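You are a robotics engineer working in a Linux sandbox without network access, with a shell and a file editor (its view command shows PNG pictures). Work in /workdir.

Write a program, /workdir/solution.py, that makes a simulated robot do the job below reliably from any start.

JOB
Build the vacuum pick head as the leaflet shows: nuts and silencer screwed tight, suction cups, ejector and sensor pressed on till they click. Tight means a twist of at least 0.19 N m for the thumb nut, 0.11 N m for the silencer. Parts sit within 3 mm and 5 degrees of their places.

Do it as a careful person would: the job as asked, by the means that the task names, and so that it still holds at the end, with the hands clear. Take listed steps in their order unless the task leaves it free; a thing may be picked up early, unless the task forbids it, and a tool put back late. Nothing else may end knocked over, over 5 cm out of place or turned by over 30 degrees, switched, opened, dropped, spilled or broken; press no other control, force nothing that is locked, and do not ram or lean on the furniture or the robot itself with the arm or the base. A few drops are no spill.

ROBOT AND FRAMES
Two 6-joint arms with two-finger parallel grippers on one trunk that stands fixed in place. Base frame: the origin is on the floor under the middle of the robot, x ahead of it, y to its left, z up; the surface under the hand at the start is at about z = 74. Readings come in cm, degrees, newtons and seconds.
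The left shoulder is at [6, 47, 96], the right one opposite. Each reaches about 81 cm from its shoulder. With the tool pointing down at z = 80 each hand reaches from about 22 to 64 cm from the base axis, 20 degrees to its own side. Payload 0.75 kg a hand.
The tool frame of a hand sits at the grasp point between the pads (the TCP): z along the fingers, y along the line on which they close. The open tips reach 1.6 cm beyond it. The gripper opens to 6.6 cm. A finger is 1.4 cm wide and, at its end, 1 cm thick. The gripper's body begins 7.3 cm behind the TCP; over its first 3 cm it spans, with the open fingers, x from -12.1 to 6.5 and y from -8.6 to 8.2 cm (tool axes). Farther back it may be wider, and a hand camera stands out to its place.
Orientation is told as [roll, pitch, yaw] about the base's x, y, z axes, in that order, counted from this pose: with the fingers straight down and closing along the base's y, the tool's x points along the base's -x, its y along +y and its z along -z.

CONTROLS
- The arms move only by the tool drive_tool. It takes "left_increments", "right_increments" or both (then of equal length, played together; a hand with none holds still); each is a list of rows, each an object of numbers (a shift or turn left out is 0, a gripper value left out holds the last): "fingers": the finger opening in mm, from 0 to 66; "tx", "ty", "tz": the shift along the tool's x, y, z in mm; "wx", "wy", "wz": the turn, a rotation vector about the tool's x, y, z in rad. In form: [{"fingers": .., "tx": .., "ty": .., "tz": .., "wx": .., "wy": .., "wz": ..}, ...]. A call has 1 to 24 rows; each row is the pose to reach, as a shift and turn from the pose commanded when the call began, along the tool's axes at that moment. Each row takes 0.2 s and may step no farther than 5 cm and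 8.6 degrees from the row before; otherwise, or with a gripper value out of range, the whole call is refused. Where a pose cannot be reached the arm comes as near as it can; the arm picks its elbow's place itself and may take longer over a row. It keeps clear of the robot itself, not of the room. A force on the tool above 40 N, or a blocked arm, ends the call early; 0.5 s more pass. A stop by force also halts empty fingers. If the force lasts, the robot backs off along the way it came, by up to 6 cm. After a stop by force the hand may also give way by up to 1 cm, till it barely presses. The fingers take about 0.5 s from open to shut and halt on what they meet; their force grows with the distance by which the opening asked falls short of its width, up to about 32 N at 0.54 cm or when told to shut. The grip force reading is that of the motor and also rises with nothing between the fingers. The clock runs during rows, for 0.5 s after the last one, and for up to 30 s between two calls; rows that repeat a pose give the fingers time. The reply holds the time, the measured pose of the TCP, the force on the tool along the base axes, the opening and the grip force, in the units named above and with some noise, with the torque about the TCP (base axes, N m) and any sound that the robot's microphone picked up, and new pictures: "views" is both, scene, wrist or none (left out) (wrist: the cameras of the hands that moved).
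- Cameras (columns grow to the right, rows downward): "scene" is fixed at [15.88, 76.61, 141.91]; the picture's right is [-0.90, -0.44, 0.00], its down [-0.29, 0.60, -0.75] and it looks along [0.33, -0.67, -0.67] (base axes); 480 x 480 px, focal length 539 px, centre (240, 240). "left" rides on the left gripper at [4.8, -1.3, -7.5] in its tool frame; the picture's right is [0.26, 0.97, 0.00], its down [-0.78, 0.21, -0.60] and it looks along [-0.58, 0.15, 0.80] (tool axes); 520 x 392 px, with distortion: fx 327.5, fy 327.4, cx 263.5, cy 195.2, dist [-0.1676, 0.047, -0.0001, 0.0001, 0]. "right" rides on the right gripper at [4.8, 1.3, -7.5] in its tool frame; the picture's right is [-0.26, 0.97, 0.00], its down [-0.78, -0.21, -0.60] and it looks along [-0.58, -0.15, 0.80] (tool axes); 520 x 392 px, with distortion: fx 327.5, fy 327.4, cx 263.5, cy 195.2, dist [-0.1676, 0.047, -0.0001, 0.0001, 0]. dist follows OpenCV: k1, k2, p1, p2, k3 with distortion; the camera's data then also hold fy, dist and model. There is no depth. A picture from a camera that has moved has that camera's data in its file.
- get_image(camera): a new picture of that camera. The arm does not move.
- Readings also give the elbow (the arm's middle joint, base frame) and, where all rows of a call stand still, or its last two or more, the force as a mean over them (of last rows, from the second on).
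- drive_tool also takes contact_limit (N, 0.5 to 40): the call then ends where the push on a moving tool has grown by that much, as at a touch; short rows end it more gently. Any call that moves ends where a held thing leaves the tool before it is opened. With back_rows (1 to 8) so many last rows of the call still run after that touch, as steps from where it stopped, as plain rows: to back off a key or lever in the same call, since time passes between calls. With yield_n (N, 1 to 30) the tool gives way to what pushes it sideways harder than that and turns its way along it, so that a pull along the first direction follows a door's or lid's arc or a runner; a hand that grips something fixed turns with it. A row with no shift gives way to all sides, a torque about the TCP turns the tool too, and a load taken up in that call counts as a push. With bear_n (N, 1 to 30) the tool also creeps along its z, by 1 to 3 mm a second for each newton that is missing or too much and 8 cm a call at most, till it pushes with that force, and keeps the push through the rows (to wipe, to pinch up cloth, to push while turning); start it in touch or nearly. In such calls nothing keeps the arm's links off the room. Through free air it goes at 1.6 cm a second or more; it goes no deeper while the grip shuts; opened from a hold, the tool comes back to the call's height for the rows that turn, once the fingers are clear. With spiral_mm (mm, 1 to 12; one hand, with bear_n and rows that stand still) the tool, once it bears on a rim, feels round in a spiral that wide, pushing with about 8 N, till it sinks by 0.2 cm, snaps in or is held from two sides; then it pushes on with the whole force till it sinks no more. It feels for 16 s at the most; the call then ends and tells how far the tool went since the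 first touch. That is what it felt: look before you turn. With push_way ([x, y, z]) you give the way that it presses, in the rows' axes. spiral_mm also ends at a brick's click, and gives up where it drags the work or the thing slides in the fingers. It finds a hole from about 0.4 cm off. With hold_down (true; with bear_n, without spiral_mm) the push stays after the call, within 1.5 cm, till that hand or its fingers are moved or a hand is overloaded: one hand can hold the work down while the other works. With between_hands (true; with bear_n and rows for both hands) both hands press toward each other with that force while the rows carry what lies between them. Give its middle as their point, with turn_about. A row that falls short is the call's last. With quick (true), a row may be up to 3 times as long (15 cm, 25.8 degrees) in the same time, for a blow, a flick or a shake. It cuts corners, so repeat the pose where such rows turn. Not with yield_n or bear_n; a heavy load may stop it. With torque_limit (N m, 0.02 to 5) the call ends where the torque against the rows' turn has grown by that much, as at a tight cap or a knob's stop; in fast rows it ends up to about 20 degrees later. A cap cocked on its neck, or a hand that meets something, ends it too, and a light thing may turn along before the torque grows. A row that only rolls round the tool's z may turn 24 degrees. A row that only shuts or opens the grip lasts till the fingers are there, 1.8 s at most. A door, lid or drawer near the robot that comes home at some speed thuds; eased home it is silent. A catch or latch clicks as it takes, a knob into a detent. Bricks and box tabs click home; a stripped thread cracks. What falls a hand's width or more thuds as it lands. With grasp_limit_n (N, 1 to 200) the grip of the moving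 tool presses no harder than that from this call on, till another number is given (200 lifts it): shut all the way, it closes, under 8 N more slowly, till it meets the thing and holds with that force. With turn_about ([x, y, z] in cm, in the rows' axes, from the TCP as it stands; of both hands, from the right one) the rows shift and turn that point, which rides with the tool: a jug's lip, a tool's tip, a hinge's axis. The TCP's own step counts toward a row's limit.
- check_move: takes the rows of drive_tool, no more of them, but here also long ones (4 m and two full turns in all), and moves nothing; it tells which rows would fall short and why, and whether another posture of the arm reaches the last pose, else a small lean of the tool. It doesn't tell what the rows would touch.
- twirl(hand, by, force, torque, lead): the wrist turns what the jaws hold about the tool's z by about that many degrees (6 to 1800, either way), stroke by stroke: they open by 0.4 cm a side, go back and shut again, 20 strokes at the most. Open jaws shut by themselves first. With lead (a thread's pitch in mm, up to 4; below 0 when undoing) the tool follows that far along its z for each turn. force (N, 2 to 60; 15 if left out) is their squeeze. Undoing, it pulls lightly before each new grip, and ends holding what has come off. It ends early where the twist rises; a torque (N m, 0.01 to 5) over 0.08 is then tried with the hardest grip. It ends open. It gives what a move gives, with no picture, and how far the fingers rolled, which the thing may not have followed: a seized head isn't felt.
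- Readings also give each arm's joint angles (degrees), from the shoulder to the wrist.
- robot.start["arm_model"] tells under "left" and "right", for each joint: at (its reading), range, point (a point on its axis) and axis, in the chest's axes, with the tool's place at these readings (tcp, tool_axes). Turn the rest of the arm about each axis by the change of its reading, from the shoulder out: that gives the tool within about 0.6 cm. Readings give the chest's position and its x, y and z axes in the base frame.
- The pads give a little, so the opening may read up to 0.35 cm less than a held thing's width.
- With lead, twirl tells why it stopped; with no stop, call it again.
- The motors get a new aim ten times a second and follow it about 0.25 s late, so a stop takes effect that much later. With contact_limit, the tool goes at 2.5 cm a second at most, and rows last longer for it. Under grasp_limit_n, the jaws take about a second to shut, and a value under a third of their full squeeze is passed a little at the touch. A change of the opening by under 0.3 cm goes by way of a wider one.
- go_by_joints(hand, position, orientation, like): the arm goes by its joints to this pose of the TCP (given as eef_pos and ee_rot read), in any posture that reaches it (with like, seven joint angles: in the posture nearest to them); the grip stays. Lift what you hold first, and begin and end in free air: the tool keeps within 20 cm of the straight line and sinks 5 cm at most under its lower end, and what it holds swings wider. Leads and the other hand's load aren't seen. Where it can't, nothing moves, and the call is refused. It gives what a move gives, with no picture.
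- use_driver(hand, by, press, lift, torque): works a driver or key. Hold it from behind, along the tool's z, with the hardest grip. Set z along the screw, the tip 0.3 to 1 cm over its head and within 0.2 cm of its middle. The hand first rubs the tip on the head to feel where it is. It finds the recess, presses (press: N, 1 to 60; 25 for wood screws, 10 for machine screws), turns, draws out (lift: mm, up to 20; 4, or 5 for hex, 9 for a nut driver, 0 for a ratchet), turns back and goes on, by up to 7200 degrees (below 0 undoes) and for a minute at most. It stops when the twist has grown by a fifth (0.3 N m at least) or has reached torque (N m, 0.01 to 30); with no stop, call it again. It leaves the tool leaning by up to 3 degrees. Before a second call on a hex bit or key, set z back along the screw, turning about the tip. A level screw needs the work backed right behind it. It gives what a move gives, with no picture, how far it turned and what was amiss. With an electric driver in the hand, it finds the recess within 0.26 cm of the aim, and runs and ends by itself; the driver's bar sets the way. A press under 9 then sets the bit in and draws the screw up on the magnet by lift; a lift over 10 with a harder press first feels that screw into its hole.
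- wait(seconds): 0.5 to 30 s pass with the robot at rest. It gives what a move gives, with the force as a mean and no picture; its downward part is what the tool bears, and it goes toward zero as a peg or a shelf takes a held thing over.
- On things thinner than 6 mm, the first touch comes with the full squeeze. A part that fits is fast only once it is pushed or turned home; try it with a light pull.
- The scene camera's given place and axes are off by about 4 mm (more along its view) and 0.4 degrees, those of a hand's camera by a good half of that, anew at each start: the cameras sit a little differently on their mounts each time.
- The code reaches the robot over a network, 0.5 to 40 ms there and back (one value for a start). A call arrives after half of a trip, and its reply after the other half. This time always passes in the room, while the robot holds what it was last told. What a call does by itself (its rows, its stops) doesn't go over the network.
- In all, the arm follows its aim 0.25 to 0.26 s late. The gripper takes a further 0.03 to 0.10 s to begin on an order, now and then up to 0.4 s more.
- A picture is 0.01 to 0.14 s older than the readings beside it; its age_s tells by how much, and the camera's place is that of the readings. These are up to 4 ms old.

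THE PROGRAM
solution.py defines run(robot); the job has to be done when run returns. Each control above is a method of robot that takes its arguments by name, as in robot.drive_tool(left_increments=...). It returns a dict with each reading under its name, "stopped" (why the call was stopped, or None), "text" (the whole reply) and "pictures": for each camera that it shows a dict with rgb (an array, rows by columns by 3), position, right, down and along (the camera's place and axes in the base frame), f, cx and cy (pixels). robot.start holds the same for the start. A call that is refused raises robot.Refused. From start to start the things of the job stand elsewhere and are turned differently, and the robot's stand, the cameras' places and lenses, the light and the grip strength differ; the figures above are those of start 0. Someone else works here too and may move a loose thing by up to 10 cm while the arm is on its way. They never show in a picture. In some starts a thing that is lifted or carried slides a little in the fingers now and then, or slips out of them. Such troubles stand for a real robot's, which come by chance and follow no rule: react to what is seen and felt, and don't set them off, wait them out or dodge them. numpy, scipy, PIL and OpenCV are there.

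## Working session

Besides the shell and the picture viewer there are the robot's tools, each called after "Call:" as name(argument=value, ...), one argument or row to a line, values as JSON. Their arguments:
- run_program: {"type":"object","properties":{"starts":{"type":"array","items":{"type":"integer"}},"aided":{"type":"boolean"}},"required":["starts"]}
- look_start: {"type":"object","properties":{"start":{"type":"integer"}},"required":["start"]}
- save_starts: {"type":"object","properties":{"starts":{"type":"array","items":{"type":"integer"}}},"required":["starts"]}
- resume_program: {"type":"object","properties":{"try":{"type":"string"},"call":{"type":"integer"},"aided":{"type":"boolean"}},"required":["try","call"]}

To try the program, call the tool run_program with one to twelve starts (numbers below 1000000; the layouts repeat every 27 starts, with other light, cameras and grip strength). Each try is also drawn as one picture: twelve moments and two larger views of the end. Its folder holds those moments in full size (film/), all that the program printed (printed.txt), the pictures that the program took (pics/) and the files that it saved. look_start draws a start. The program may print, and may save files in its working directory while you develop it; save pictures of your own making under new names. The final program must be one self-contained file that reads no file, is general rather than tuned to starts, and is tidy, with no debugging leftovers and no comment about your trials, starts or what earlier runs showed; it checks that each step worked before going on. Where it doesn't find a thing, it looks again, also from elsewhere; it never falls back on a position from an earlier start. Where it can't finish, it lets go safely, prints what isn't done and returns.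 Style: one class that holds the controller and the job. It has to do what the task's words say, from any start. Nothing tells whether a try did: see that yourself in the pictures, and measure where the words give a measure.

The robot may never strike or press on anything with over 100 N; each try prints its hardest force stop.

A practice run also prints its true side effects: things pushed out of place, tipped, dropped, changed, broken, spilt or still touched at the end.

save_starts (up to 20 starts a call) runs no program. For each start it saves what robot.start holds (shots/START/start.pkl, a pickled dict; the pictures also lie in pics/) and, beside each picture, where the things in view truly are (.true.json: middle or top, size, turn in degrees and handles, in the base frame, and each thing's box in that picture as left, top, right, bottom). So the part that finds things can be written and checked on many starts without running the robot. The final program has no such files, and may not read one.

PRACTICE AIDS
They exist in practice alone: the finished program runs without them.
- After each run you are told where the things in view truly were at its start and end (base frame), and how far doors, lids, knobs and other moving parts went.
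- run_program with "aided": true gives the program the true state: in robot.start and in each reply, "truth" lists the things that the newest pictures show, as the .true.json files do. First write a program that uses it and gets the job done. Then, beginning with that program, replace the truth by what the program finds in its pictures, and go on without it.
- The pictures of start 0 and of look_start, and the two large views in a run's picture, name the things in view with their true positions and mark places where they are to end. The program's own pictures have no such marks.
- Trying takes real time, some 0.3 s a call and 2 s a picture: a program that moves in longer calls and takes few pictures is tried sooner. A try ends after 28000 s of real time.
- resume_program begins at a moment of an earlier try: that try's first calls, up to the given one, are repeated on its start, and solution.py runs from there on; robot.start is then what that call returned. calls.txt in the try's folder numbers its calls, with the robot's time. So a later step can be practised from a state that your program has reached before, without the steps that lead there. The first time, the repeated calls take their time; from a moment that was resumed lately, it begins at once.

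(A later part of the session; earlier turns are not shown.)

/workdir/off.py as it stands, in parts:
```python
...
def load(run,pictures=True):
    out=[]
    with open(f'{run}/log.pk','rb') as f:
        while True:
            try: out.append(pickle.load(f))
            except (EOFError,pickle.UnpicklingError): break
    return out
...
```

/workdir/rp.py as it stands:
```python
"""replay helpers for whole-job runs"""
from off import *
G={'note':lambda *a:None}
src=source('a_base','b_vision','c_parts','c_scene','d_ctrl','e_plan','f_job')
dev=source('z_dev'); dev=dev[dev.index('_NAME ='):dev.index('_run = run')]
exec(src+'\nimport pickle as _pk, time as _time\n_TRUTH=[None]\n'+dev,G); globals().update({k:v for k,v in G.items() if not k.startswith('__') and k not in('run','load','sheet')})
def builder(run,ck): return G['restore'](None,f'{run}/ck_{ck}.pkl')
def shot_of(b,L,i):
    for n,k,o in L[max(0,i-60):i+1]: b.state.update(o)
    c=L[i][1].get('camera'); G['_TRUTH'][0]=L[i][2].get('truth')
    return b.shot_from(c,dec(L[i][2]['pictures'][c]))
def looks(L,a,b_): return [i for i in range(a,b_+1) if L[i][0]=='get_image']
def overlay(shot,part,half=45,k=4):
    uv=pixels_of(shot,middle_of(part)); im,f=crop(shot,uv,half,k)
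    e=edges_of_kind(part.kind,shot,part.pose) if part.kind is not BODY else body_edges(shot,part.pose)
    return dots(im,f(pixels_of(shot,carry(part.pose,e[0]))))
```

```bash
cd /workdir && grep -a -B1 -E "SETBACK|WIGGLE|REACH|STOP|SOUND|Trace|Error|no clear" runs/041_start*/notes.txt | cut -c10-190 | head -80
```

```text
start1023/notes.txt-[527]   sight ejector [ 0.5 -0.  -0. ] 0.0 1 0.01
start1023/notes.txt:[527] SETBACK the ejector is not where it was 

start1024/notes.txt-[1] body [42.   6.8] 0.0 0.06
start1024/notes.txt:[1] SETBACK in calibration

start1024/notes.txt-[508]   sight silencer [ 0.51 -0.45  0.  ] 0.0 3 0.02
start1024/notes.txt:[508] SETBACK the silencer is not where it was 

start1025/notes.txt-[316]   peck stem [ 0.02 -0.04  0.26] -0.17 [ 0.06  0.   -0.17]  TRUE [ 0.09 -0.28 -0.03] False
start1025/notes.txt:[317] SETBACK the stem does not go home 

start1025/notes.txt-[830]   sight ejector [0. 0. 0.] 0.0 0 0.0
start1025/notes.txt:[830] SETBACK the ejector is not where it was 

start1026/notes.txt-[600]   sight cup [0.46 0.28 0.  ] 0.0 3 0.03
start1026/notes.txt:[600] SETBACK the cup is not where it was 

start1029/notes.txt-[547]   held sensor 0.75 119
start1029/notes.txt:[548] no clear way

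start1030/notes.txt-[692]   pressed 13 -0.09 heard: snap
start1030/notes.txt:[693] SOUND ['heard: pop']

start1039/notes.txt-[1] body [46.8 -6.8] -96.0 0.08
start1039/notes.txt:[1] SETBACK in calibration

start1039/notes.txt-[394]   sight nut [-0.47  0.24 -0.04] 0.0 45 0.45
start1039/notes.txt:[394] SETBACK the nut is not where it was 

start1042/notes.txt-[347]   sight nut [-0.07 -1.1   0.  ] 0.0 13 0.13
start1042/notes.txt:[347] SETBACK the nut is not where it was 

start1046/notes.txt-[586]   sight cup [0. 0. 0.] 0.0 0 0.0
start1046/notes.txt:[586] SETBACK the cup is not where it was 

start1048/notes.txt-[1] body [39.6  6.8] 6.0 0.32
start1048/notes.txt:[1] SETBACK in calibration

start1048/notes.txt-[593]   sight ejector [0. 0. 0.] 0.0 0 0.0
start1048/notes.txt:[593] SETBACK the ejector is not where it was 
```

```bash
cd /workdir && cat build.sh && wc -l src/* && ls runs | tail -15
```

```text
#!/bin/bash
# build.sh dev [extra parts] | final  -> solution.py
cd /workdir; out=solution.py; : > $out; mode=$1; shift
for p in a_base b_vision c_parts c_scene d_ctrl e_plan f_job "$@"; do cat src/$p.py >> $out; done
if [ "$mode" = final ]; then sed -i '/#D$/d' $out; else cat src/z_dev.py >> $out; fi
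python3 -m py_compile $out && wc -l $out
   177 src/a_base.py
   194 src/b_vision.py
   497 src/c_parts.py
   338 src/c_scene.py
   528 src/d_ctrl.py
   322 src/e_plan.py
   599 src/f_job.py
    25 src/x_chan.py
    23 src/x_drop.py
    17 src/x_probe.py
    90 src/z_dev.py
  2810 total
039_start1021
039_start1022
040_start1016
041_start1023
041_start1024
041_start1025
041_start1026
041_start1029
041_start1030
041_start1036
041_start1039
041_start1042
041_start1043
041_start1046
041_start1048
```

```bash
cd /workdir && cat t63.py; for x in "1023 ejector" "1024 silencer" "1025 ejector" "1039 nut" "1042 nut" "1048 ejector"; do set -- $x; echo "== $x"; python3 t63.py runs/041_start$1 "$2" 0 2>&1 | head -14 | cut -c1-150; done
```

```text
from rp import *
run=sys.argv[1]; name=sys.argv[2]; a=int(sys.argv[3])
L=load(run); seen={}
for i,(n,k,o) in enumerate(L):
    if i<a or not o.get('pictures'): continue
    for t in o.get('truth') or []:
        if t['name']==name: seen.setdefault((tuple(np.round(t['centre'],0).tolist()),t['tilt']//10*10),[]).append(i)
for k,v in seen.items(): print(k,len(v),v[:12])
print([ (t['name'],t['centre'],t['yaw']) for t in L[0][2]['truth'] if 'body' in t['name']])
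== 1023 ejector
[('pick head body', [36.4, 7.7, 76.4], -87.0)]
== 1024 silencer
((63.0, -29.0, 76.0), 0) 130 [0, 1, 4, 6, 8, 10, 12, 14, 17, 19, 21, 23]
((28.0, 10.0, 80.0), 0) 1 [493]
((28.0, 10.0, 76.0), 0) 2 [502, 504]
((35.0, 17.0, 75.0), 90) 19 [508, 513, 515, 517, 519, 521, 523, 526, 528, 530, 532, 534]
((28.0, 20.0, 80.0), 0) 1 [554]
((28.0, 20.0, 76.0), 0) 6 [563, 565, 567, 569, 574, 576]
((35.0, 5.0, 82.0), 0) 1 [579]
((35.0, 5.0, 78.0), 0) 55 [588, 593, 605, 611, 616, 624, 627, 629, 631, 633, 635, 637]
[('pick head body', [40.8, 7.3, 76.4], 4.0)]
== 1025 ejector
[('pick head body', [57.7, 8.6, 76.4], -92.0)]
== 1039 nut
[('pick head body', [48.7, -7.8, 76.4], -91.0)]
== 1042 nut
[('pick head body', [41.6, -3.0, 76.4], -90.0)]
== 1048 ejector
[('pick head body', [39.3, 5.5, 76.4], 9.0)]
```

```bash
cd /workdir && sed -n 1,330p src/f_job.py
```

```text
    # ------------------------------------------------------------------------ taking and leaving

    def sight_part(self, hand, part, reaches, height=0.06):
        """Corrects a part's pose from where the hand is; the part must be about where it was.

        Half of the strip's edges match even where it has been moved along itself.
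        """
        shot, middle = self.look(hand), middle_of(part)
        tilt = (0.2 if part.kind.profile and part.pose[2, 2] > 0.99 else 1.0) * DEG
        prior = about(part.pose, middle, firmness((tilt, tilt, 6 * DEG), (0.6, 0.6, height)))
        fit = fit_thing([shot], part.kind, part.pose, prior, reaches)
        for aside in ring_of(0.5):
            if fit.share < 0.75:
                other = fit_thing([shot], part.kind, shift(*aside) @ part.pose, prior, reaches)
                fit = max(fit, other, key=lambda fit: fit.share)
        note("  sight", part.kind.name, middle_of(Thing(part.kind, fit.pose)) - middle, round(angle_between(fit.pose[:3, 2], part.pose[:3, 2]) / DEG, 1), fit.count, round(fit.share, 2))  #D
        least = 0.62 if part.kind is STRIP else 0.5
        if fit.share < least or norm(middle_of(Thing(part.kind, fit.pose)) - middle) > 1.0:
            raise Setback(f"the {part.kind.name} is not where it was")
        part.pose = fit.pose

    def close_on(self, hand, width, squeeze=200):
        stopped = self.set_fingers(hand, 0, squeeze)["stopped"]
        if squeeze > 20: note("  shut", self.gap(hand), width)  #D
        if stopped or not width - 0.55 < self.gap(hand) < width + 0.4:
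            raise Setback("the fingers did not close on the part as they should")

    def grip(self, part, move):
        """Closes a hand on a part, looking at it before the way down and between the fingers."""
        tools, widths, _ = grasps_of(part.kind)
        hand, width = move.hand, widths[move.grasp]

        def tool():
            return level(part) @ tools[move.grasp, move.spin]

        self.travel(hand, tool() @ shift(z=-5), fingers=width + OPENING)
        self.sight_part(hand, part, (14, 9, 5, 3, 2))
        self.reach(hand, tool() @ shift(z=-2), 0.2, 0.3, 2)
        self.sight_part(hand, part, (8, 5, 3, 2))
        for _ in range(3):
            self.reach(hand, tool(), 0.1, 0.2, pace=1.0)
            self.sight_part(hand, part, (8, 5, 3, 2))
            miss = (inverse(tool()) @ self.tool(hand))[:3, 3]
            note("  at grasp", miss, truth_in_tool(self, hand, part))  #D
            if (np.abs(miss) < (0.22, 0.25, 0.33)).all():
                break
        held = seated(part.kind, inverse(self.tool(hand)) @ level(part))
        self.close_on(hand, width)
        self.load = Load(hand, part.kind, width, held, held)
        self.check_load()

    def check_load(self):
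        """Looks at a part that has just been taken; only now a nut shows surely which way is up."""
        load, shot = self.load, self.look(self.load.hand)
        fit = self.sight_load(load, shot, 2 * DEG, 0.3)
        load.seen = fit.pose
        note("  held", load.kind.name, fit.share, fit.count)  #D
        if load.kind is NUT:
            pose = upside_down(NUT, load.pose)
            flipped = replace(load, pose=pose, seen=pose)
            if self.sight_load(flipped, shot, 2 * DEG, 0.3).share > max(fit.share, 0.75):
                self.load = flipped
                raise Setback("the nut is the other way up")

    def sight_load(self, load, shot, turns, shifts, reaches=(14, 9, 5, 3, 2)):
        """Fits a held part to a shot, letting it turn and shift by about so much."""
        bare = replace(shot, camera=self.mount[load.hand], hidden=np.zeros_like(shot.hidden))
        prior = firmness(turns * np.array([0.08, 1, 0.08]), shifts * np.array([1, 0.07, 1]))
        return fit_thing([bare], load.kind, load.seen, about(load.seen, (0, 0, 0.8), prior),
                         reaches, edges_past_fingers)

    def watch_load(self):
        """Follows a part that has slid in the fingers; returns the shot with the part hidden."""
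        load = self.load
        shot = self.look(load.hand)
        still = self.sight_load(load, shot, 0.01 * DEG, 0.001, (2,))
        down = self.tool(load.hand)[2, :3] * (-1, 0, -1)
        fit = max((self.sight_load(replace(load, seen=shift(*way * down) @ load.seen), shot,
                                   0.1 * DEG, 0.3) for way in np.arange(-1, 2.1, 0.5)),
                  key=lambda fit: fit.share * fit.count)
        turned = self.sight_load(replace(load, seen=fit.pose), shot, 4 * DEG, 0.3)
        counts = still.count, fit.count, turned.count  #D
        if turned.count > 1.15 * max(fit.count, still.count):
            fit = turned
        slid = fit.pose @ inverse(load.seen)
        note("  load", vector_of(slid)[1] / DEG, carry(slid, load.pose[:3, 3]) - load.pose[:3, 3], fit.count, still.count, round(fit.share, 2), counts[1:], "H", load.pose[:3, 3], truth_in_tool(self, load.hand, load))  #D
        if fit.share > max(0.6, still.share / 0.75):
            load.pose = min(slid @ load.pose, fit.pose,
                            key=lambda pose: norm((pose - load.pose)[:3, 3]))
            load.seen = fit.pose
            note("  SLID to", load.pose[:3, 3], load.pose is fit.pose)  #D
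        return masked(shot, [Thing(load.kind, self.tool(load.hand) @ load.pose)], 3)

    def lift(self, part, move):
        self.grip(part, move)
        self.loose.remove(part)
        if self.slide(move.hand, shift(z=3.5) @ self.tool(move.hand))["stopped"]:
            raise Setback(f"the {part.kind.name} did not come up")

    def let_go(self, hand):
        """Opens the fingers a little and draws them back."""
        self.load = None
        self.relax(hand)
        self.set_fingers(hand, self.opening[hand])
        self.slide(hand, self.tool(hand) @ shift(z=-5))

    def best_spin(self, goal, seat=None):
        """Of the poses like the goal, the one to which the held part is most easily brought."""
        load = self.load
        goals = goal @ spins_of(load.kind)
        costs = self.tool_costs((goals @ inverse(load.pose))[None], np.array([load.width]),
                                self.things(), seat, -0.15)[HANDS.index(load.hand), 0]
        if np.isinf(costs).all():
            raise Setback(f"the {load.kind.name} cannot be brought there as it is held")
        return goals[costs.argmin()]

    def put_down(self, rest):
        load, hand = self.load, self.load.hand
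        rest = self.best_spin(rest)
        self.travel(hand, shift(z=3.5) @ rest @ inverse(load.pose))
        self.watch_load()
        tool = rest @ inverse(load.pose)
        self.descend(hand, shift(z=0.45) @ tool, 0.3)
        self.slide(hand, shift(z=-0.08) @ tool, 0.3, push=-1.5 * UP)
        note("  placed", self.tool(hand)[:3, 3] - tool[:3, 3], rest[:3, 3])  #D
        self.loose.append(Thing(load.kind, shift(*(self.tool(hand) - tool)[:2, 3]) @ rest))
        self.let_go(hand)

    def shift_part(self, part, move):
        """Takes a part to the rest of a move, and returns it as it then is."""
        note("SHIFT", part.kind.name, describe(part, move))  #D
        if np.isinf(move.cost):
            raise Setback(f"the {part.kind.name} cannot be grasped")
        self.lift(part, move)
        self.put_down(move.rest)
        return self.loose[-1]

    def put_aside(self, part, keep_clear):
        part = self.inspect(part)
        self.shift_part(part, self.way_aside(part, keep_clear))

    # ------------------------------------------------------------------------ moving by dragging

    def bring_body_in_reach(self):
        """Drags the body by its bar till the hands can work on all of its seats."""
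        while self.overreach(self.body) > 0:
            move, in_way = self.way_of_body()
            note("BODY", self.overreach(self.body), (move.rest - self.body)[:2, 3], vector_of(move.rest @ inverse(self.body))[2] / DEG, [p.kind.name for p in in_way], describe(Thing(BODY, self.body), move))  #D
            if in_way:
                way = vector_of(inverse(self.body) @ move.rest)
                self.put_aside(in_way[0], [Thing(BODY, self.body @ motion(share * way))
                                           for share in (0.3, 0.6, 1.0)])
            else:
                self.drag_body(move)
            self.spend()

    def drag_body(self, move):
        """Drags the body to the rest of a move; to turn it, the hand must turn farther."""
        hand, grasp = move.hand, grasps_of(BODY)[0][move.grasp, 0]
        self.travel(hand, self.body @ grasp @ shift(z=-6), fingers=3.6 + OPENING)
        before = self.body
        if not self.refit_body([self.look(hand)]) or norm((self.body - before)[:3, 3]) > 1.5:
            raise Setback("the body is not where it was")
        for back in (2.5, 0):
            self.reach(hand, self.body @ grasp @ shift(z=-back), 0.15, 0.2)
        self.close_on(hand, 3.6)
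        way = np.round(vector_of(inverse(self.body) @ move.rest)[2], 2)
        grasp = inverse(self.body) @ twisted(self.tool(hand), np.sign(way) * GRIP_PLAY)
        try:
            self.haul(hand, move.rest @ grasp)
        finally:
            body = self.tool(hand) @ inverse(grasp)
            x, y, _ = carry(body, (0, BAR_Y, 1.8))
            self.body = flat_pose(x, y, bearing(body[:3, 0])) @ shift(y=-BAR_Y)
        self.let_go(hand)
        self.find_body(self.views(self.outline(), (24, 36)))
        note("  dragged", (self.body - move.rest)[:2, 3], vector_of(move.rest @ inverse(self.body))[2] / DEG, self.overreach(self.body))  #D

    def haul(self, hand, goal):
        """Moves the tool level to a pose, pulling the harder the more a load holds it back."""
        pull = np.zeros(3)
        for _ in range(4):
            if self.slide(hand, goal, 1.0, push=pull)["stopped"]:
                raise Setback("a dragged thing is stuck")
            miss = (goal - self.tool(hand))[:3, 3] * (1, 1, 0)
            note("  haul", miss, pull, self.tool(hand)[2, 3] - goal[2, 3])  #D
            if norm(miss) < 0.5:
                break
            pull = pull + unit(miss) * min(4 * norm(miss), 7)

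    def sweep_strip(self, strip):
        """Draws a strip that lies beyond a grasp nearer, with the open fingers behind it."""
        hand, start, end, goal = self.way_of_sweep(strip)
        self.travel(hand, shift(z=3.5) @ start, fingers=6.6)
        self.sight_part(hand, strip, (14, 9, 5, 3, 2))
        self.descend(hand, start, 0.3)
        self.slide(hand, shift(z=-0.5) @ start, 0.3)
        self.haul(hand, shift(z=-0.5) @ end)
        self.slide(hand, shift(*unit((start - end)[:3, 3]) + UP) @ self.tool(hand))
        self.slide(hand, shift(z=4) @ self.tool(hand))
        strip.pose = goal

    def clear_channel(self, low, high):
        """Pushes what lies between bar and block off the body, with the tip of one finger."""
        hand, start, end = self.way_through_channel(low, high)
        self.travel(hand, start @ shift(z=-7), fingers=STRADDLE)
        before = self.body
        self.refit_body([self.look(hand)])
        start, end = self.body @ inverse(before) @ np.array([start, end])
        for back in (2.5, 0.7, 0):
            self.reach(hand, start @ shift(z=-back), 0.13, 0.2, pace=1.0)
        self.slide(hand, end, 0.7)
        note("  cleared", carry(inverse(self.body), self.tool(hand)[:3, 3]), self.state[hand + "_contact_force"])  #D
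        self.let_go(hand)

    # ------------------------------------------------------------------------ mounting

    def choose_part(self, seat):
        """The handiest part for a seat, as a close look shows it; one on the body goes first.

        A part that has been dropped and is not found may lie unseen in the body's channel.
        """
        def cost(part):
            way = min(self.way_to_seat(part, seat, self.things(part), 1).cost, 20)
            return way - part.merit * (40 if self.lies_over(PLATE, part) else 5)

        parts = [part for part in self.loose if part.kind is seat.kind]
        try:
            if not parts:
                raise Setback(f"no {seat.kind.name} is to be seen")
            return self.inspect(min(parts, key=cost))
        except Setback:
            if seat.kind in self.dropped:
                self.clear_channel(-5.5, 5.5)
            raise

    def fetch(self, seat):
        """Lifts a part for a seat, after whatever moves it takes to hold it rightly for that."""
        part = self.choose_part(seat)
        while True:
            self.spend()
            if is_askew(part):
                move = self.way_aside(part)
            else:
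                move = self.way_to_seat(part, seat, self.things(part))
            if np.isinf(move.cost):
                self.make_room(part, seat)
            elif move.rest is not None:
                part = self.shift_part(part, move)
            else:
                note("FETCH", part.kind.name, describe(part, move))  #D
                return self.lift(part, move)
            part = self.inspect(part)

    def make_room(self, part, seat):
        """Frees a part that cannot be grasped for its seat.

        It is pushed out of the body's channel, or a neighbour that bars the way is taken off;
        else the strip is drawn nearer, and a small part is taken out with the fingers brushing
        what is round it.
        """
        if self.lies_over(CHANNEL, part):
            x = carry(inverse(self.body), middle_of(part))[0]
            self.clear_channel(x, x)
            raise Setback(f"the {part.kind.name} lay in the body's channel")
        ends = [part, Thing(seat.kind, self.body @ seat.pose)]
        near = sorted(without(self.loose, part),
                      key=lambda other: room_at(ends, points_of(other), 20.0).min())[:3]
        clearing = Thing(CLEARING, shift(*middle_of(part)[:2], TABLE))
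        for gone in [[other] for other in near] + [near[:2], near]:
            if gone and self.way_to_seat(part, seat, self.things(part, *gone)).cost < np.inf:
                return self.put_aside(gone[0], [clearing])
        if part.kind is STRIP:
            return self.sweep_strip(part)
        return self.shift_part(part, self.way_aside(part, least=-0.3))

    def insert(self, seat):
        """Tries the held part on its seat, at places round about, till it goes home."""
        load, hand = self.load, self.load.hand
        place = inverse(self.body) @ self.best_spin(self.body @ seat.pose, seat)

        def home():
            return self.body @ place @ inverse(load.pose)

        rims = [0.0]
        self.begun.append(seat)
        for pecks in PECKS:
            self.travel(hand, shift(z=seat.travel + 3.5) @ home())
            if not self.refit_body([self.watch_load()]):
                raise Setback("the body is not where it was")
            mark_bias(self, seat)  #D
            outward = turn(z=bearing(home()[:3, 3] - self.shoulder[hand]))
            for peck in pecks:
                entry = shift(*carry(outward, (*peck, seat.travel))) @ home()
                entered = self.enter(hand, seat, entry, rims)
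                if entered and self.press(hand, seat, home()):
                    self.filled.append(seat)
                    return
                rise = entry[2, 3] + 0.8 - self.tool(hand)[2, 3]
                self.slide(hand, shift(z=rise) @ self.tool(hand), 1.0)
                if entered:
                    break
        raise Setback(f"the {seat.kind.name} does not go home")

    def enter(self, hand, seat, entry, rims):
        """Sets the part lightly on the mouth of its seat; tells whether it sinks in.

        rims holds the heights at which it has come to rest so far; a new one is added.
        """
        def height():
            return self.tool(hand)[2, 3] - entry[2, 3]

        def sunk():
            return self.clicked() or height() < min(max(rims), 0.15) - seat.depth

        self.sounds = ""
        self.descend(hand, shift(z=0.35) @ entry, 0.08)
        if not seat.depth:
            return True
        before = self.tool(hand)[:3, 3] - entry[:3, 3]  #D
        stopped = self.slide(hand, shift(z=-0.1) @ entry, 0.25, push=-4 * UP, rest=2)["stopped"]
        first = height()  #D
        for most in (np.inf, -0.15):
            if not stopped and not sunk() and height() < most:
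                stopped = self.bear_down(hand, 3.5)["stopped"]
        note("  peck", seat.kind.name, before, first, self.tool(hand)[:3, 3] - entry[:3, 3], self.sounds, true_miss(self, seat), sunk())  #D
        if stopped:
            raise Setback("the arm was stopped at the seat: " + stopped)
        rims.append(height())
        return sunk()
```

```bash
cd /workdir && python3 - <<'E'
from rp import *
L=load('runs/041_start1023')
print(sorted({t['name'] for t in L[0][2]['truth']}))
E
sed -n 330,600p src/f_job.py
```

```text
['brass stem', 'ejector cartridge', 'fitting stand', 'pick head body', 'retaining strip', 'silencer', 'suction cup', 'thumb nut', 'vacuum sensor']
        return sunk()

    def clicked(self):
        return "snap" in self.sounds or "click" in self.sounds

    def press(self, hand, seat, home):
        """Brings a part that has entered down to its seat or its thread; tells whether it did.

        One that does not click under a firm push may be jammed, and is stirred.
        """
        home = shift(*(self.tool(hand) - home)[:2, 3]) @ home
        if not seat.click:
            return bool(seat.twist) or self.lower(hand, home)
        for force in np.arange(4, seat.click + 3, 3):
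            if self.clicked():
                break
            reply = (self.bear_down(hand, 3) if force > 4
                     else self.slide(hand, home, 0.3, push=-force * UP, rest=2))
            if force > 14 and not reply["stopped"] and not self.clicked():
                note("  WIGGLE", force, (self.tool(hand) - home)[:3, 3], self.state[hand + "_contact_force"])  #D
                reply = self.wiggle(hand, 0.35)
            if reply["stopped"]:
                break
        note("  pressed", force, (self.tool(hand) - home)[2, 3], self.sounds)  #D
        return self.clicked()

    def lower(self, hand, home):
        """Leads a part down its guides step by step, and works it free wherever it catches."""
        def height():
            return self.tool(hand)[2, 3] - home[2, 3]

        goal, sizes = height(), [0.3, 0.4, 0.5, 0.5, 0.6, 0.6]
        while goal > 0 or height() > 0.3:
            if height() < goal + 0.3:
                goal = max(height() - 0.45, -0.1)
                reply = self.slide(hand, shift(z=goal) @ home, 0.25, push=np.zeros(3))
            elif sizes:
                note("  caught", height(), goal, (self.tool(hand) - home)[:2, 3], self.load and true_miss(self, next(s for s in SEATS if s not in self.finished)))  #D
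                self.bear_down(hand, 1.5)
                reply = self.wiggle(hand, sizes.pop(0))
                home = shift(*(self.tool(hand) - home)[:2, 3]) @ home
            else:
                return False
            if reply["stopped"]:
                return False
        note("  lowered", height())  #D
        return not self.bear_down(hand, 3)["stopped"]

    def screw(self, hand, seat, part, turns):
        """Runs a part down its thread in a grip that slips at its seat, then tightens it."""
        turned = 0.0
        if turns:
            turned = STROKE - self.joints(hand)[5]
            self.roll(hand, STROKE, torque_limit=0.1)
        for _ in range(int(1.2 * seat.turns) + 5):
            self.turn_back(hand, seat, part, -STROKE)
            self.close_on(hand, seat.kind.grips[0][4], 10)
            stopped = self.roll(hand, STROKE, torque_limit=0.06)["stopped"]
            turned += STROKE + self.joints(hand)[5]
            note("  stroke", round(turned / DEG), bool(stopped), self.state[hand + "_ft_torque"][2], (inverse(self.body @ seat.pose) @ part.pose)[:3, 3], (self.tool(hand) - part.pose)[:3, 3])  #D
            due = turned > 2 * np.pi * (0.4 * turns if stopped else turns + 0.5)
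            if due and self.tighten(hand, seat, part):
                return
        raise Setback(f"the {seat.kind.name} does not get tight")

    def turn_back(self, hand, seat, part, angle):
        """Turns the open hand back round a screwed part, and centres it there by sight."""
        _, _, grip, _, width = seat.kind.grips[0]

        def centre(across):
            tool = self.tool(hand)
            goal = swing(tool[:3, 2], -UP) @ tool
            goal[:3, 3] = *part.pose[:2, 3], TABLE + seat.pose[2, 3] + grip + 1.25
            if norm((goal - tool)[:2, 3]) > across or abs((goal - tool)[2, 3]) > 0.25:
                note("  centre", (goal - tool)[:3, 3])  #D
                self.reach(hand, goal, 0.13, 0.2, pace=0.5)

        self.set_fingers(hand, width + OPENING)
        centre(0.45)
        self.roll(hand, angle)
        self.aim[hand] = self.aim[hand] @ turn(z=self.joints(hand)[5] - angle)
        self.sight_part(hand, part, (10, 6, 4, 2), 0.15)
        centre(0.22)

    def tighten(self, hand, seat, part):
        """Turns on with the hardest grip till the twist is well over what is asked for."""
        def twist_at(angle):
            return self.roll(hand, angle * DEG)[hand + "_ft_torque"][2]

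        self.turn_back(hand, seat, part, -50 * DEG)
        friction = np.clip(twist_at(-45), 0.02, 0.08)
        self.close_on(hand, seat.kind.grips[0][4])
        twist = 0.0
        for angle in range(-42, 46, 3):
            twist = max(twist, twist_at(angle) - friction)
            if twist > 1.5 * seat.twist or angle > -12 and twist < 0.07:
                break
        note("  tighten", angle, round(twist, 3), friction, self.sounds)  #D
        return twist > 1.15 * seat.twist

    def offset(self, seat, part):
        return (part.pose - self.body @ seat.pose)[:3, 3]

    def fit_on_seat(self, shots, seat):
        """The best fit of a seat's part to the shots, at any height on its way in."""
        others = [Thing(BODY_BUT_STUDS, self.body)] + self.mounted(self.body, seat)
        fits = [fit_thing(shots, seat.kind, self.body @ seat.pose @ shift(z=height),
                          firmness(0.7 * DEG, (0.04, 0.04, 0.3)), (6, 4, 3, 2),
                          partial(edges_among, others))
                for height in np.arange(0, seat.travel + 0.2, 0.45)]
        return max(fits, key=lambda fit: fit.share)

    def part_on(self, seat):
        """Looks at a seat from the side; returns the part as it stands there, if there is one."""
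        shots = []
        for _ in range(3):
            home = Thing(seat.kind, self.body @ seat.pose)
            points = np.vstack([middle_of(home) + ring_of(6.0), points_of(home)[::12]])
            shots.append(self.view(points, (19, 30), shots, 45 * DEG))
            if not self.refit_body(shots):
                raise Setback("the body is not where it was")
            fit = self.fit_on_seat(shots, seat)
            part = Thing(seat.kind, fit.pose)
            note("  sits", seat.kind.name, self.offset(seat, part), round(fit.share, 2), fit.count, truth_on_body(self, part, True))  #D
            if fit.share > 0.72 and norm(self.offset(seat, part)) < 0.22:
                break
        if fit.share > 0.66:
            self.filled = without(self.filled, seat) + [seat]
            return part
        self.begun, self.pushed = without(self.begun, seat), without(self.pushed, seat)
        if seat in self.filled:
            self.filled.remove(seat)
            raise Setback(f"the {seat.kind.name} has not stayed on its seat")
        self.renew_parts(shots, middle_of(home), [])
        return None

    def push_again(self, seat, part):
        """Takes hold of a part that stands on its seat, and pushes it home or else draws it off."""
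        source = self.handling_costs(seat.kind, part.pose, self.things(but=seat), seat)
        move = self.best_move(source, [None], np.zeros((1, 1, 1)), 0)
        if np.isinf(move.cost):
            raise Setback(f"the {seat.kind.name} cannot be grasped on its seat")
        self.grip(part, move)
        home, self.sounds = shift(z=-self.offset(seat, part)[2]) @ self.tool(move.hand), ""
        if not self.press(move.hand, seat, home) and seat not in self.pushed:
            self.filled.remove(seat)
            raise Setback(f"the {seat.kind.name} does not go home")

    def is_done(self, seat, part):
        """Whether a part has been made fast and is seen to sit at its place."""
        fast = seat in self.pushed or not (seat.click or seat.twist)
        allowed = 0.22 if self.pushed.count(seat) < 2 else 0.35
        return fast and norm(self.offset(seat, part)) < allowed

    def mount_part(self, seat):
        """Does what a seat still needs: its part set on it, made fast, and seen to sit there."""
        part = self.part_on(seat) if seat in self.begun else None
        if part is not None and self.is_done(seat, part):
            self.finished.append(seat)
        elif self.overreach(self.body) > 0:
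            self.bring_body_in_reach()
        elif part is None:
            self.fetch(seat)
            self.insert(seat)
            self.finish(seat, seat.turns)
        else:
            self.push_again(seat, part)
            self.finish(seat, 0)

    def finish(self, seat, turns):
        """Lets go of the part on a seat, after screwing it tight if it has a thread."""
        load, self.load = self.load, None
        if seat.twist:
            height = self.offset(seat, Thing(seat.kind, self.tool(load.hand) @ load.pose))[2]
            pose = self.body @ seat.pose @ shift(z=np.clip(height, 0, seat.travel))
            self.screw(load.hand, seat, Thing(seat.kind, pose), turns)
        self.pushed.append(seat)
        self.let_go(load.hand)

    # ------------------------------------------------------------------------ the job

    def spend(self):
        """Counts an effort, so that no step is tried for ever."""
        self.patience -= 1
        if self.state["clock"] > 3000: self.patience = -1  #D
        if self.patience < 0:
            raise Unfinished("a step took too many tries")

    def free_hands(self):
        """Puts down what is still held, and draws the fingers back from whatever they are at."""
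        if self.load is not None:
            with suppress(*FAILURES):
                self.rescue_load()
        for hand in HANDS:
            if self.holds(hand) or self.tool(hand)[2, 3] < TABLE + 9:
                self.let_go(hand)

    def rescue_load(self):
        """Sets the held part down on a free place, upright if it can be."""
        load = self.load
        self.slide(load.hand, shift(z=4) @ self.tool(load.hand))
        self.watch_load()
        ways = attitudes(load.kind, 8)
        rests = self.resting_places(load.kind, self.things(), ways, 2 + 8 // len(ways),
                                    SIDE[load.hand] * 20)
        tools = np.array([rest @ spins_of(load.kind) @ inverse(load.pose) for rest in rests])
        costs = self.tool_costs(tools, np.full(len(rests), load.width), self.things(), least=0)
        costs = costs[HANDS.index(load.hand)].min(1) + [3 - 3 * rest[2, 2] for rest in rests]
        self.put_down(rests[costs.argmin()])

    def persist(self, seat):
        """Works on a seat till it is finished; after a setback, frees the hands and looks round."""
        self.patience = 36
        while seat not in self.finished:
            self.spend()
            try:
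                if self.in_doubt:
                    self.free_hands()
                    self.survey()
                    self.in_doubt = False
                self.mount_part(seat)
            except FAILURES as failure:
                note("SETBACK", failure, "" if isinstance(failure, Setback) else _tb.format_exc())  #D
                print("Setback:", failure)
                self.in_doubt = True
                self.patience -= 2

    def prepare(self):
        """Finds the body, by the fixed camera or else from above, and calibrates the arms on it."""
        for attempt in range(4):
            with suppress(*FAILURES):
                shots = self.overview(attempt - 1) if attempt else [self.look("scene")]
                if self.locate_body(shots) and self.calibrate():
                    return
            note("SETBACK in calibration")  #D
            self.offsets = {hand: np.zeros(6) for hand in HANDS}
            self.mount = dict(self.stated_mount)
        raise Unfinished("the body was not seen well enough to calibrate the arms")

    def assemble(self):
        for seat in SEATS:
            self.persist(seat)
            checkpoint(self, str(SEATS.index(seat)))  #D

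    def withdraw(self):
        """Takes the hands clear, with a last look at the whole head if it is complete."""
        self.free_hands()
        self.park("left")
        if len(self.finished) < len(SEATS):
            self.park("right")
        elif not self.refit_body([self.view(self.outline(), (36, 46), hands=["right"])]):
            print("The last look does not show the head as it was built.")

    def build(self):
        try:
            self.prepare()
            checkpoint(self, "cal")  #D
            self.assemble()
        except Unfinished as trouble:
            print("Stopped:", trouble)
        try:
            self.withdraw()
        except FAILURES as failure:
            print("The hands may not be clear:", failure)
        missing = [seat.kind.name for seat in without(SEATS, *self.finished)]
        print("Not done: " + ", ".join(missing) if missing else "The pick head is built.")


def run(robot):
    PickHeadBuilder(robot).build()
```

```bash
cd /workdir && for x in "1023|ejector cartridge" "1025|ejector cartridge" "1039|thumb nut" "1042|thumb nut" "1048|ejector cartridge" "1046|suction cup" "1026|suction cup"; do s=${x%%|*}; n=${x##*|}; echo "== $x"; python3 t63.py runs/041_start$s "$n" 0 2>&1 | head -9 | cut -c1-110; done
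```

```text
== 1023|ejector cartridge
((71.0, -20.0, 76.0), 0) 137 [0, 1, 5, 8, 10, 12, 14, 18, 20, 23, 26, 28]
((66.0, -15.0, 75.0), 90) 18 [527, 532, 534, 536, 538, 540, 542, 545, 547, 549, 551, 553]
((66.0, -15.0, 75.0), 80) 1 [569]
((28.0, -12.0, 78.0), 90) 1 [573]
((28.0, -12.0, 75.0), 90) 6 [582, 584, 588, 591, 594, 596]
((38.0, 13.0, 81.0), 0) 1 [600]
((38.0, 14.0, 77.0), 0) 42 [613, 616, 618, 620, 622, 624, 626, 630, 641, 644, 646, 648]
[('pick head body', [36.4, 7.7, 76.4], -87.0)]
== 1025|ejector cartridge
((43.0, -42.0, 76.0), 0) 186 [0, 1, 4, 7, 9, 11, 14, 16, 19, 22, 24, 27]
((31.0, 3.0, 79.0), 0) 1 [816]
((30.0, 3.0, 76.0), 0) 2 [825, 827]
((32.0, -4.0, 75.0), 90) 1 [830]
((32.0, -7.0, 75.0), 90) 17 [835, 837, 839, 841, 843, 845, 848, 850, 852, 854, 856, 858]
((33.0, -7.0, 75.0), 90) 1 [872]
((30.0, 26.0, 79.0), 0) 1 [875]
((30.0, 26.0, 76.0), 0) 6 [884, 886, 888, 890, 892, 894]
((47.0, 14.0, 81.0), 0) 1 [897]
== 1039|thumb nut
((58.0, -18.0, 75.0), 0) 108 [0, 1, 4, 6, 8, 10, 12, 14, 17, 19, 21, 23]
((34.0, -39.0, 75.0), 0) 89 [0, 1, 4, 6, 8, 10, 12, 14, 17, 19, 21, 23]
((33.0, 0.0, 78.0), 0) 1 [274]
((32.0, 0.0, 75.0), 0) 6 [283, 285, 288, 292, 297, 299]
((43.0, 4.0, 83.0), 0) 1 [302]
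((42.0, 4.0, 79.0), 0) 6 [315, 324, 329, 335, 342, 349]
((42.0, 4.0, 78.0), 0) 58 [357, 365, 387, 390, 392, 394, 399, 401, 403, 405, 407, 409]
((58.0, -15.0, 75.0), 0) 1 [394]
((57.0, -11.0, 75.0), 0) 18 [399, 401, 403, 405, 407, 409, 412, 414, 416, 418, 420, 422]
== 1042|thumb nut
((36.0, -23.0, 75.0), 0) 93 [0, 1, 4, 6, 9, 11, 14, 17, 20, 23, 27, 30]
((38.0, -43.0, 75.0), 0) 74 [0, 1, 4, 6, 9, 11, 14, 17, 20, 23, 27, 30]
((28.0, -2.0, 78.0), 0) 1 [251]
((28.0, -2.0, 75.0), 0) 6 [260, 262, 265, 267, 269, 271]
((39.0, 9.0, 83.0), 0) 1 [274]
((39.0, 10.0, 79.0), 0) 2 [283, 290]
((38.0, 10.0, 79.0), 0) 4 [297, 302, 308, 313]
((38.0, 10.0, 78.0), 0) 27 [320, 325, 340, 343, 345, 347, 352, 354, 356, 358, 360, 362]
((32.0, -17.0, 75.0), 0) 19 [347, 352, 354, 356, 358, 360, 362, 365, 367, 369, 371, 373]
== 1048|ejector cartridge
((48.0, -13.0, 76.0), 0) 151 [0, 1, 4, 6, 8, 10, 12, 14, 17, 19, 21, 23]
((43.0, -16.0, 75.0), 90) 19 [593, 598, 600, 602, 604, 606, 608, 611, 613, 615, 617, 619]
((32.0, -14.0, 78.0), 90) 1 [637]
((32.0, -14.0, 75.0), 90) 6 [646, 648, 651, 653, 658, 660]
((36.0, 10.0, 81.0), 0) 1 [664]
((36.0, 10.0, 77.0), 0) 42 [677, 680, 682, 685, 688, 690, 692, 695, 708, 710, 712, 714]
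[('pick head body', [39.3, 5.5, 76.4], 9.0)]
== 1046|suction cup
((36.0, 17.0, 75.0), 0) 148 [0, 1, 4, 6, 9, 13, 16, 19, 23, 27, 30, 34]
((58.0, 43.0, 75.0), 0) 191 [0, 1, 4, 6, 9, 13, 16, 19, 23, 27, 30, 34]
((53.0, 13.0, 75.0), 0) 183 [0, 1, 4, 6, 9, 13, 16, 19, 23, 27, 30, 34]
((39.0, 34.0, 75.0), 0) 59 [0, 1, 4, 6, 9, 13, 16, 19, 23, 48, 71, 85]
((31.0, 16.0, 75.0), 0) 1 [586]
((30.0, 16.0, 75.0), 0) 17 [591, 593, 595, 597, 599, 601, 604, 606, 608, 610, 612, 614]
((29.0, 16.0, 75.0), 0) 1 [630]
((47.0, -12.0, 85.0), 0) 1 [633]
((47.0, -12.0, 81.0), 0) 26 [644, 647, 649, 651, 653, 655, 657, 661, 671, 674, 676, 678]
== 1026|suction cup
((61.0, 12.0, 75.0), 0) 188 [0, 1, 4, 6, 8, 12, 14, 17, 19, 22, 25, 28]
((27.0, 22.0, 75.0), 0) 172 [0, 1, 4, 6, 8, 12, 14, 17, 19, 22, 25, 28]
((31.0, 12.0, 75.0), 0) 145 [0, 1, 4, 6, 8, 12, 14, 17, 19, 22, 25, 28]
((36.0, 32.0, 75.0), 0) 180 [0, 1, 4, 6, 8, 12, 14, 17, 19, 22, 25, 28]
((29.0, 6.0, 75.0), 0) 19 [600, 605, 607, 609, 611, 613, 615, 618, 620, 622, 624, 626]
((43.0, -5.0, 85.0), 0) 1 [646]
((43.0, -5.0, 81.0), 0) 26 [656, 659, 661, 663, 665, 667, 669, 672, 683, 685, 687, 689]
((44.0, -0.0, 85.0), 0) 1 [672]
((44.0, -0.0, 81.0), 0) 18 [683, 685, 687, 689, 691, 693, 695, 698, 707, 709, 711, 714]
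```

```bash
cd /workdir && ./build.sh final && grep -nE "#D|note\(|checkpoint|_tb|truth|mark_bias|true_miss|describe" solution.py; awk 'length>100' solution.py; python3 -m pyflakes solution.py 2>/dev/null; python3 - <<'E'
import ast,re
src=open('/workdir/solution.py').read()
t=ast.parse(src)
names=set()
for n in ast.walk(t):
    if isinstance(n,(ast.FunctionDef,ast.ClassDef)): names.add(n.name)
for n in t.body:
    if isinstance(n,ast.Assign):
        for x in ast.walk(n.targets[0]):
            if isinstance(x,ast.Name): names.add(x.id)
    if isinstance(n,(ast.Import,ast.ImportFrom)):
        for a in n.names: names.add((a.asname or a.name).split('.')[0])
for n in sorted(names):
    if len(re.findall(r'\b'+re.escape(n)+r'\b',src))<2: print('unused',n)
# unused locals
for f in ast.walk(t):
    if isinstance(f,ast.FunctionDef):
        st={x.id for x in ast.walk(f) if isinstance(x,ast.Name) and isinstance(x.ctx,ast.Store)}
        ld={x.id for x in ast.walk(f) if isinstance(x,ast.Name) and isinstance(x.ctx,ast.Load)}
        u=st-ld-{'_'}
        if u: print(f.name,u)
        ua={a.arg for a in f.args.args}-ld-{'self','_'}
        if ua: print('arg',f.name,ua)
E
```

```text
2614 solution.py
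unused __init__
unused run
```

```bash
cd /workdir && cp solution.py old/solution_042_final.py && md5sum solution.py
```

```text
d747009ea95fa18d47eb75b81d2e5f46  solution.py
```

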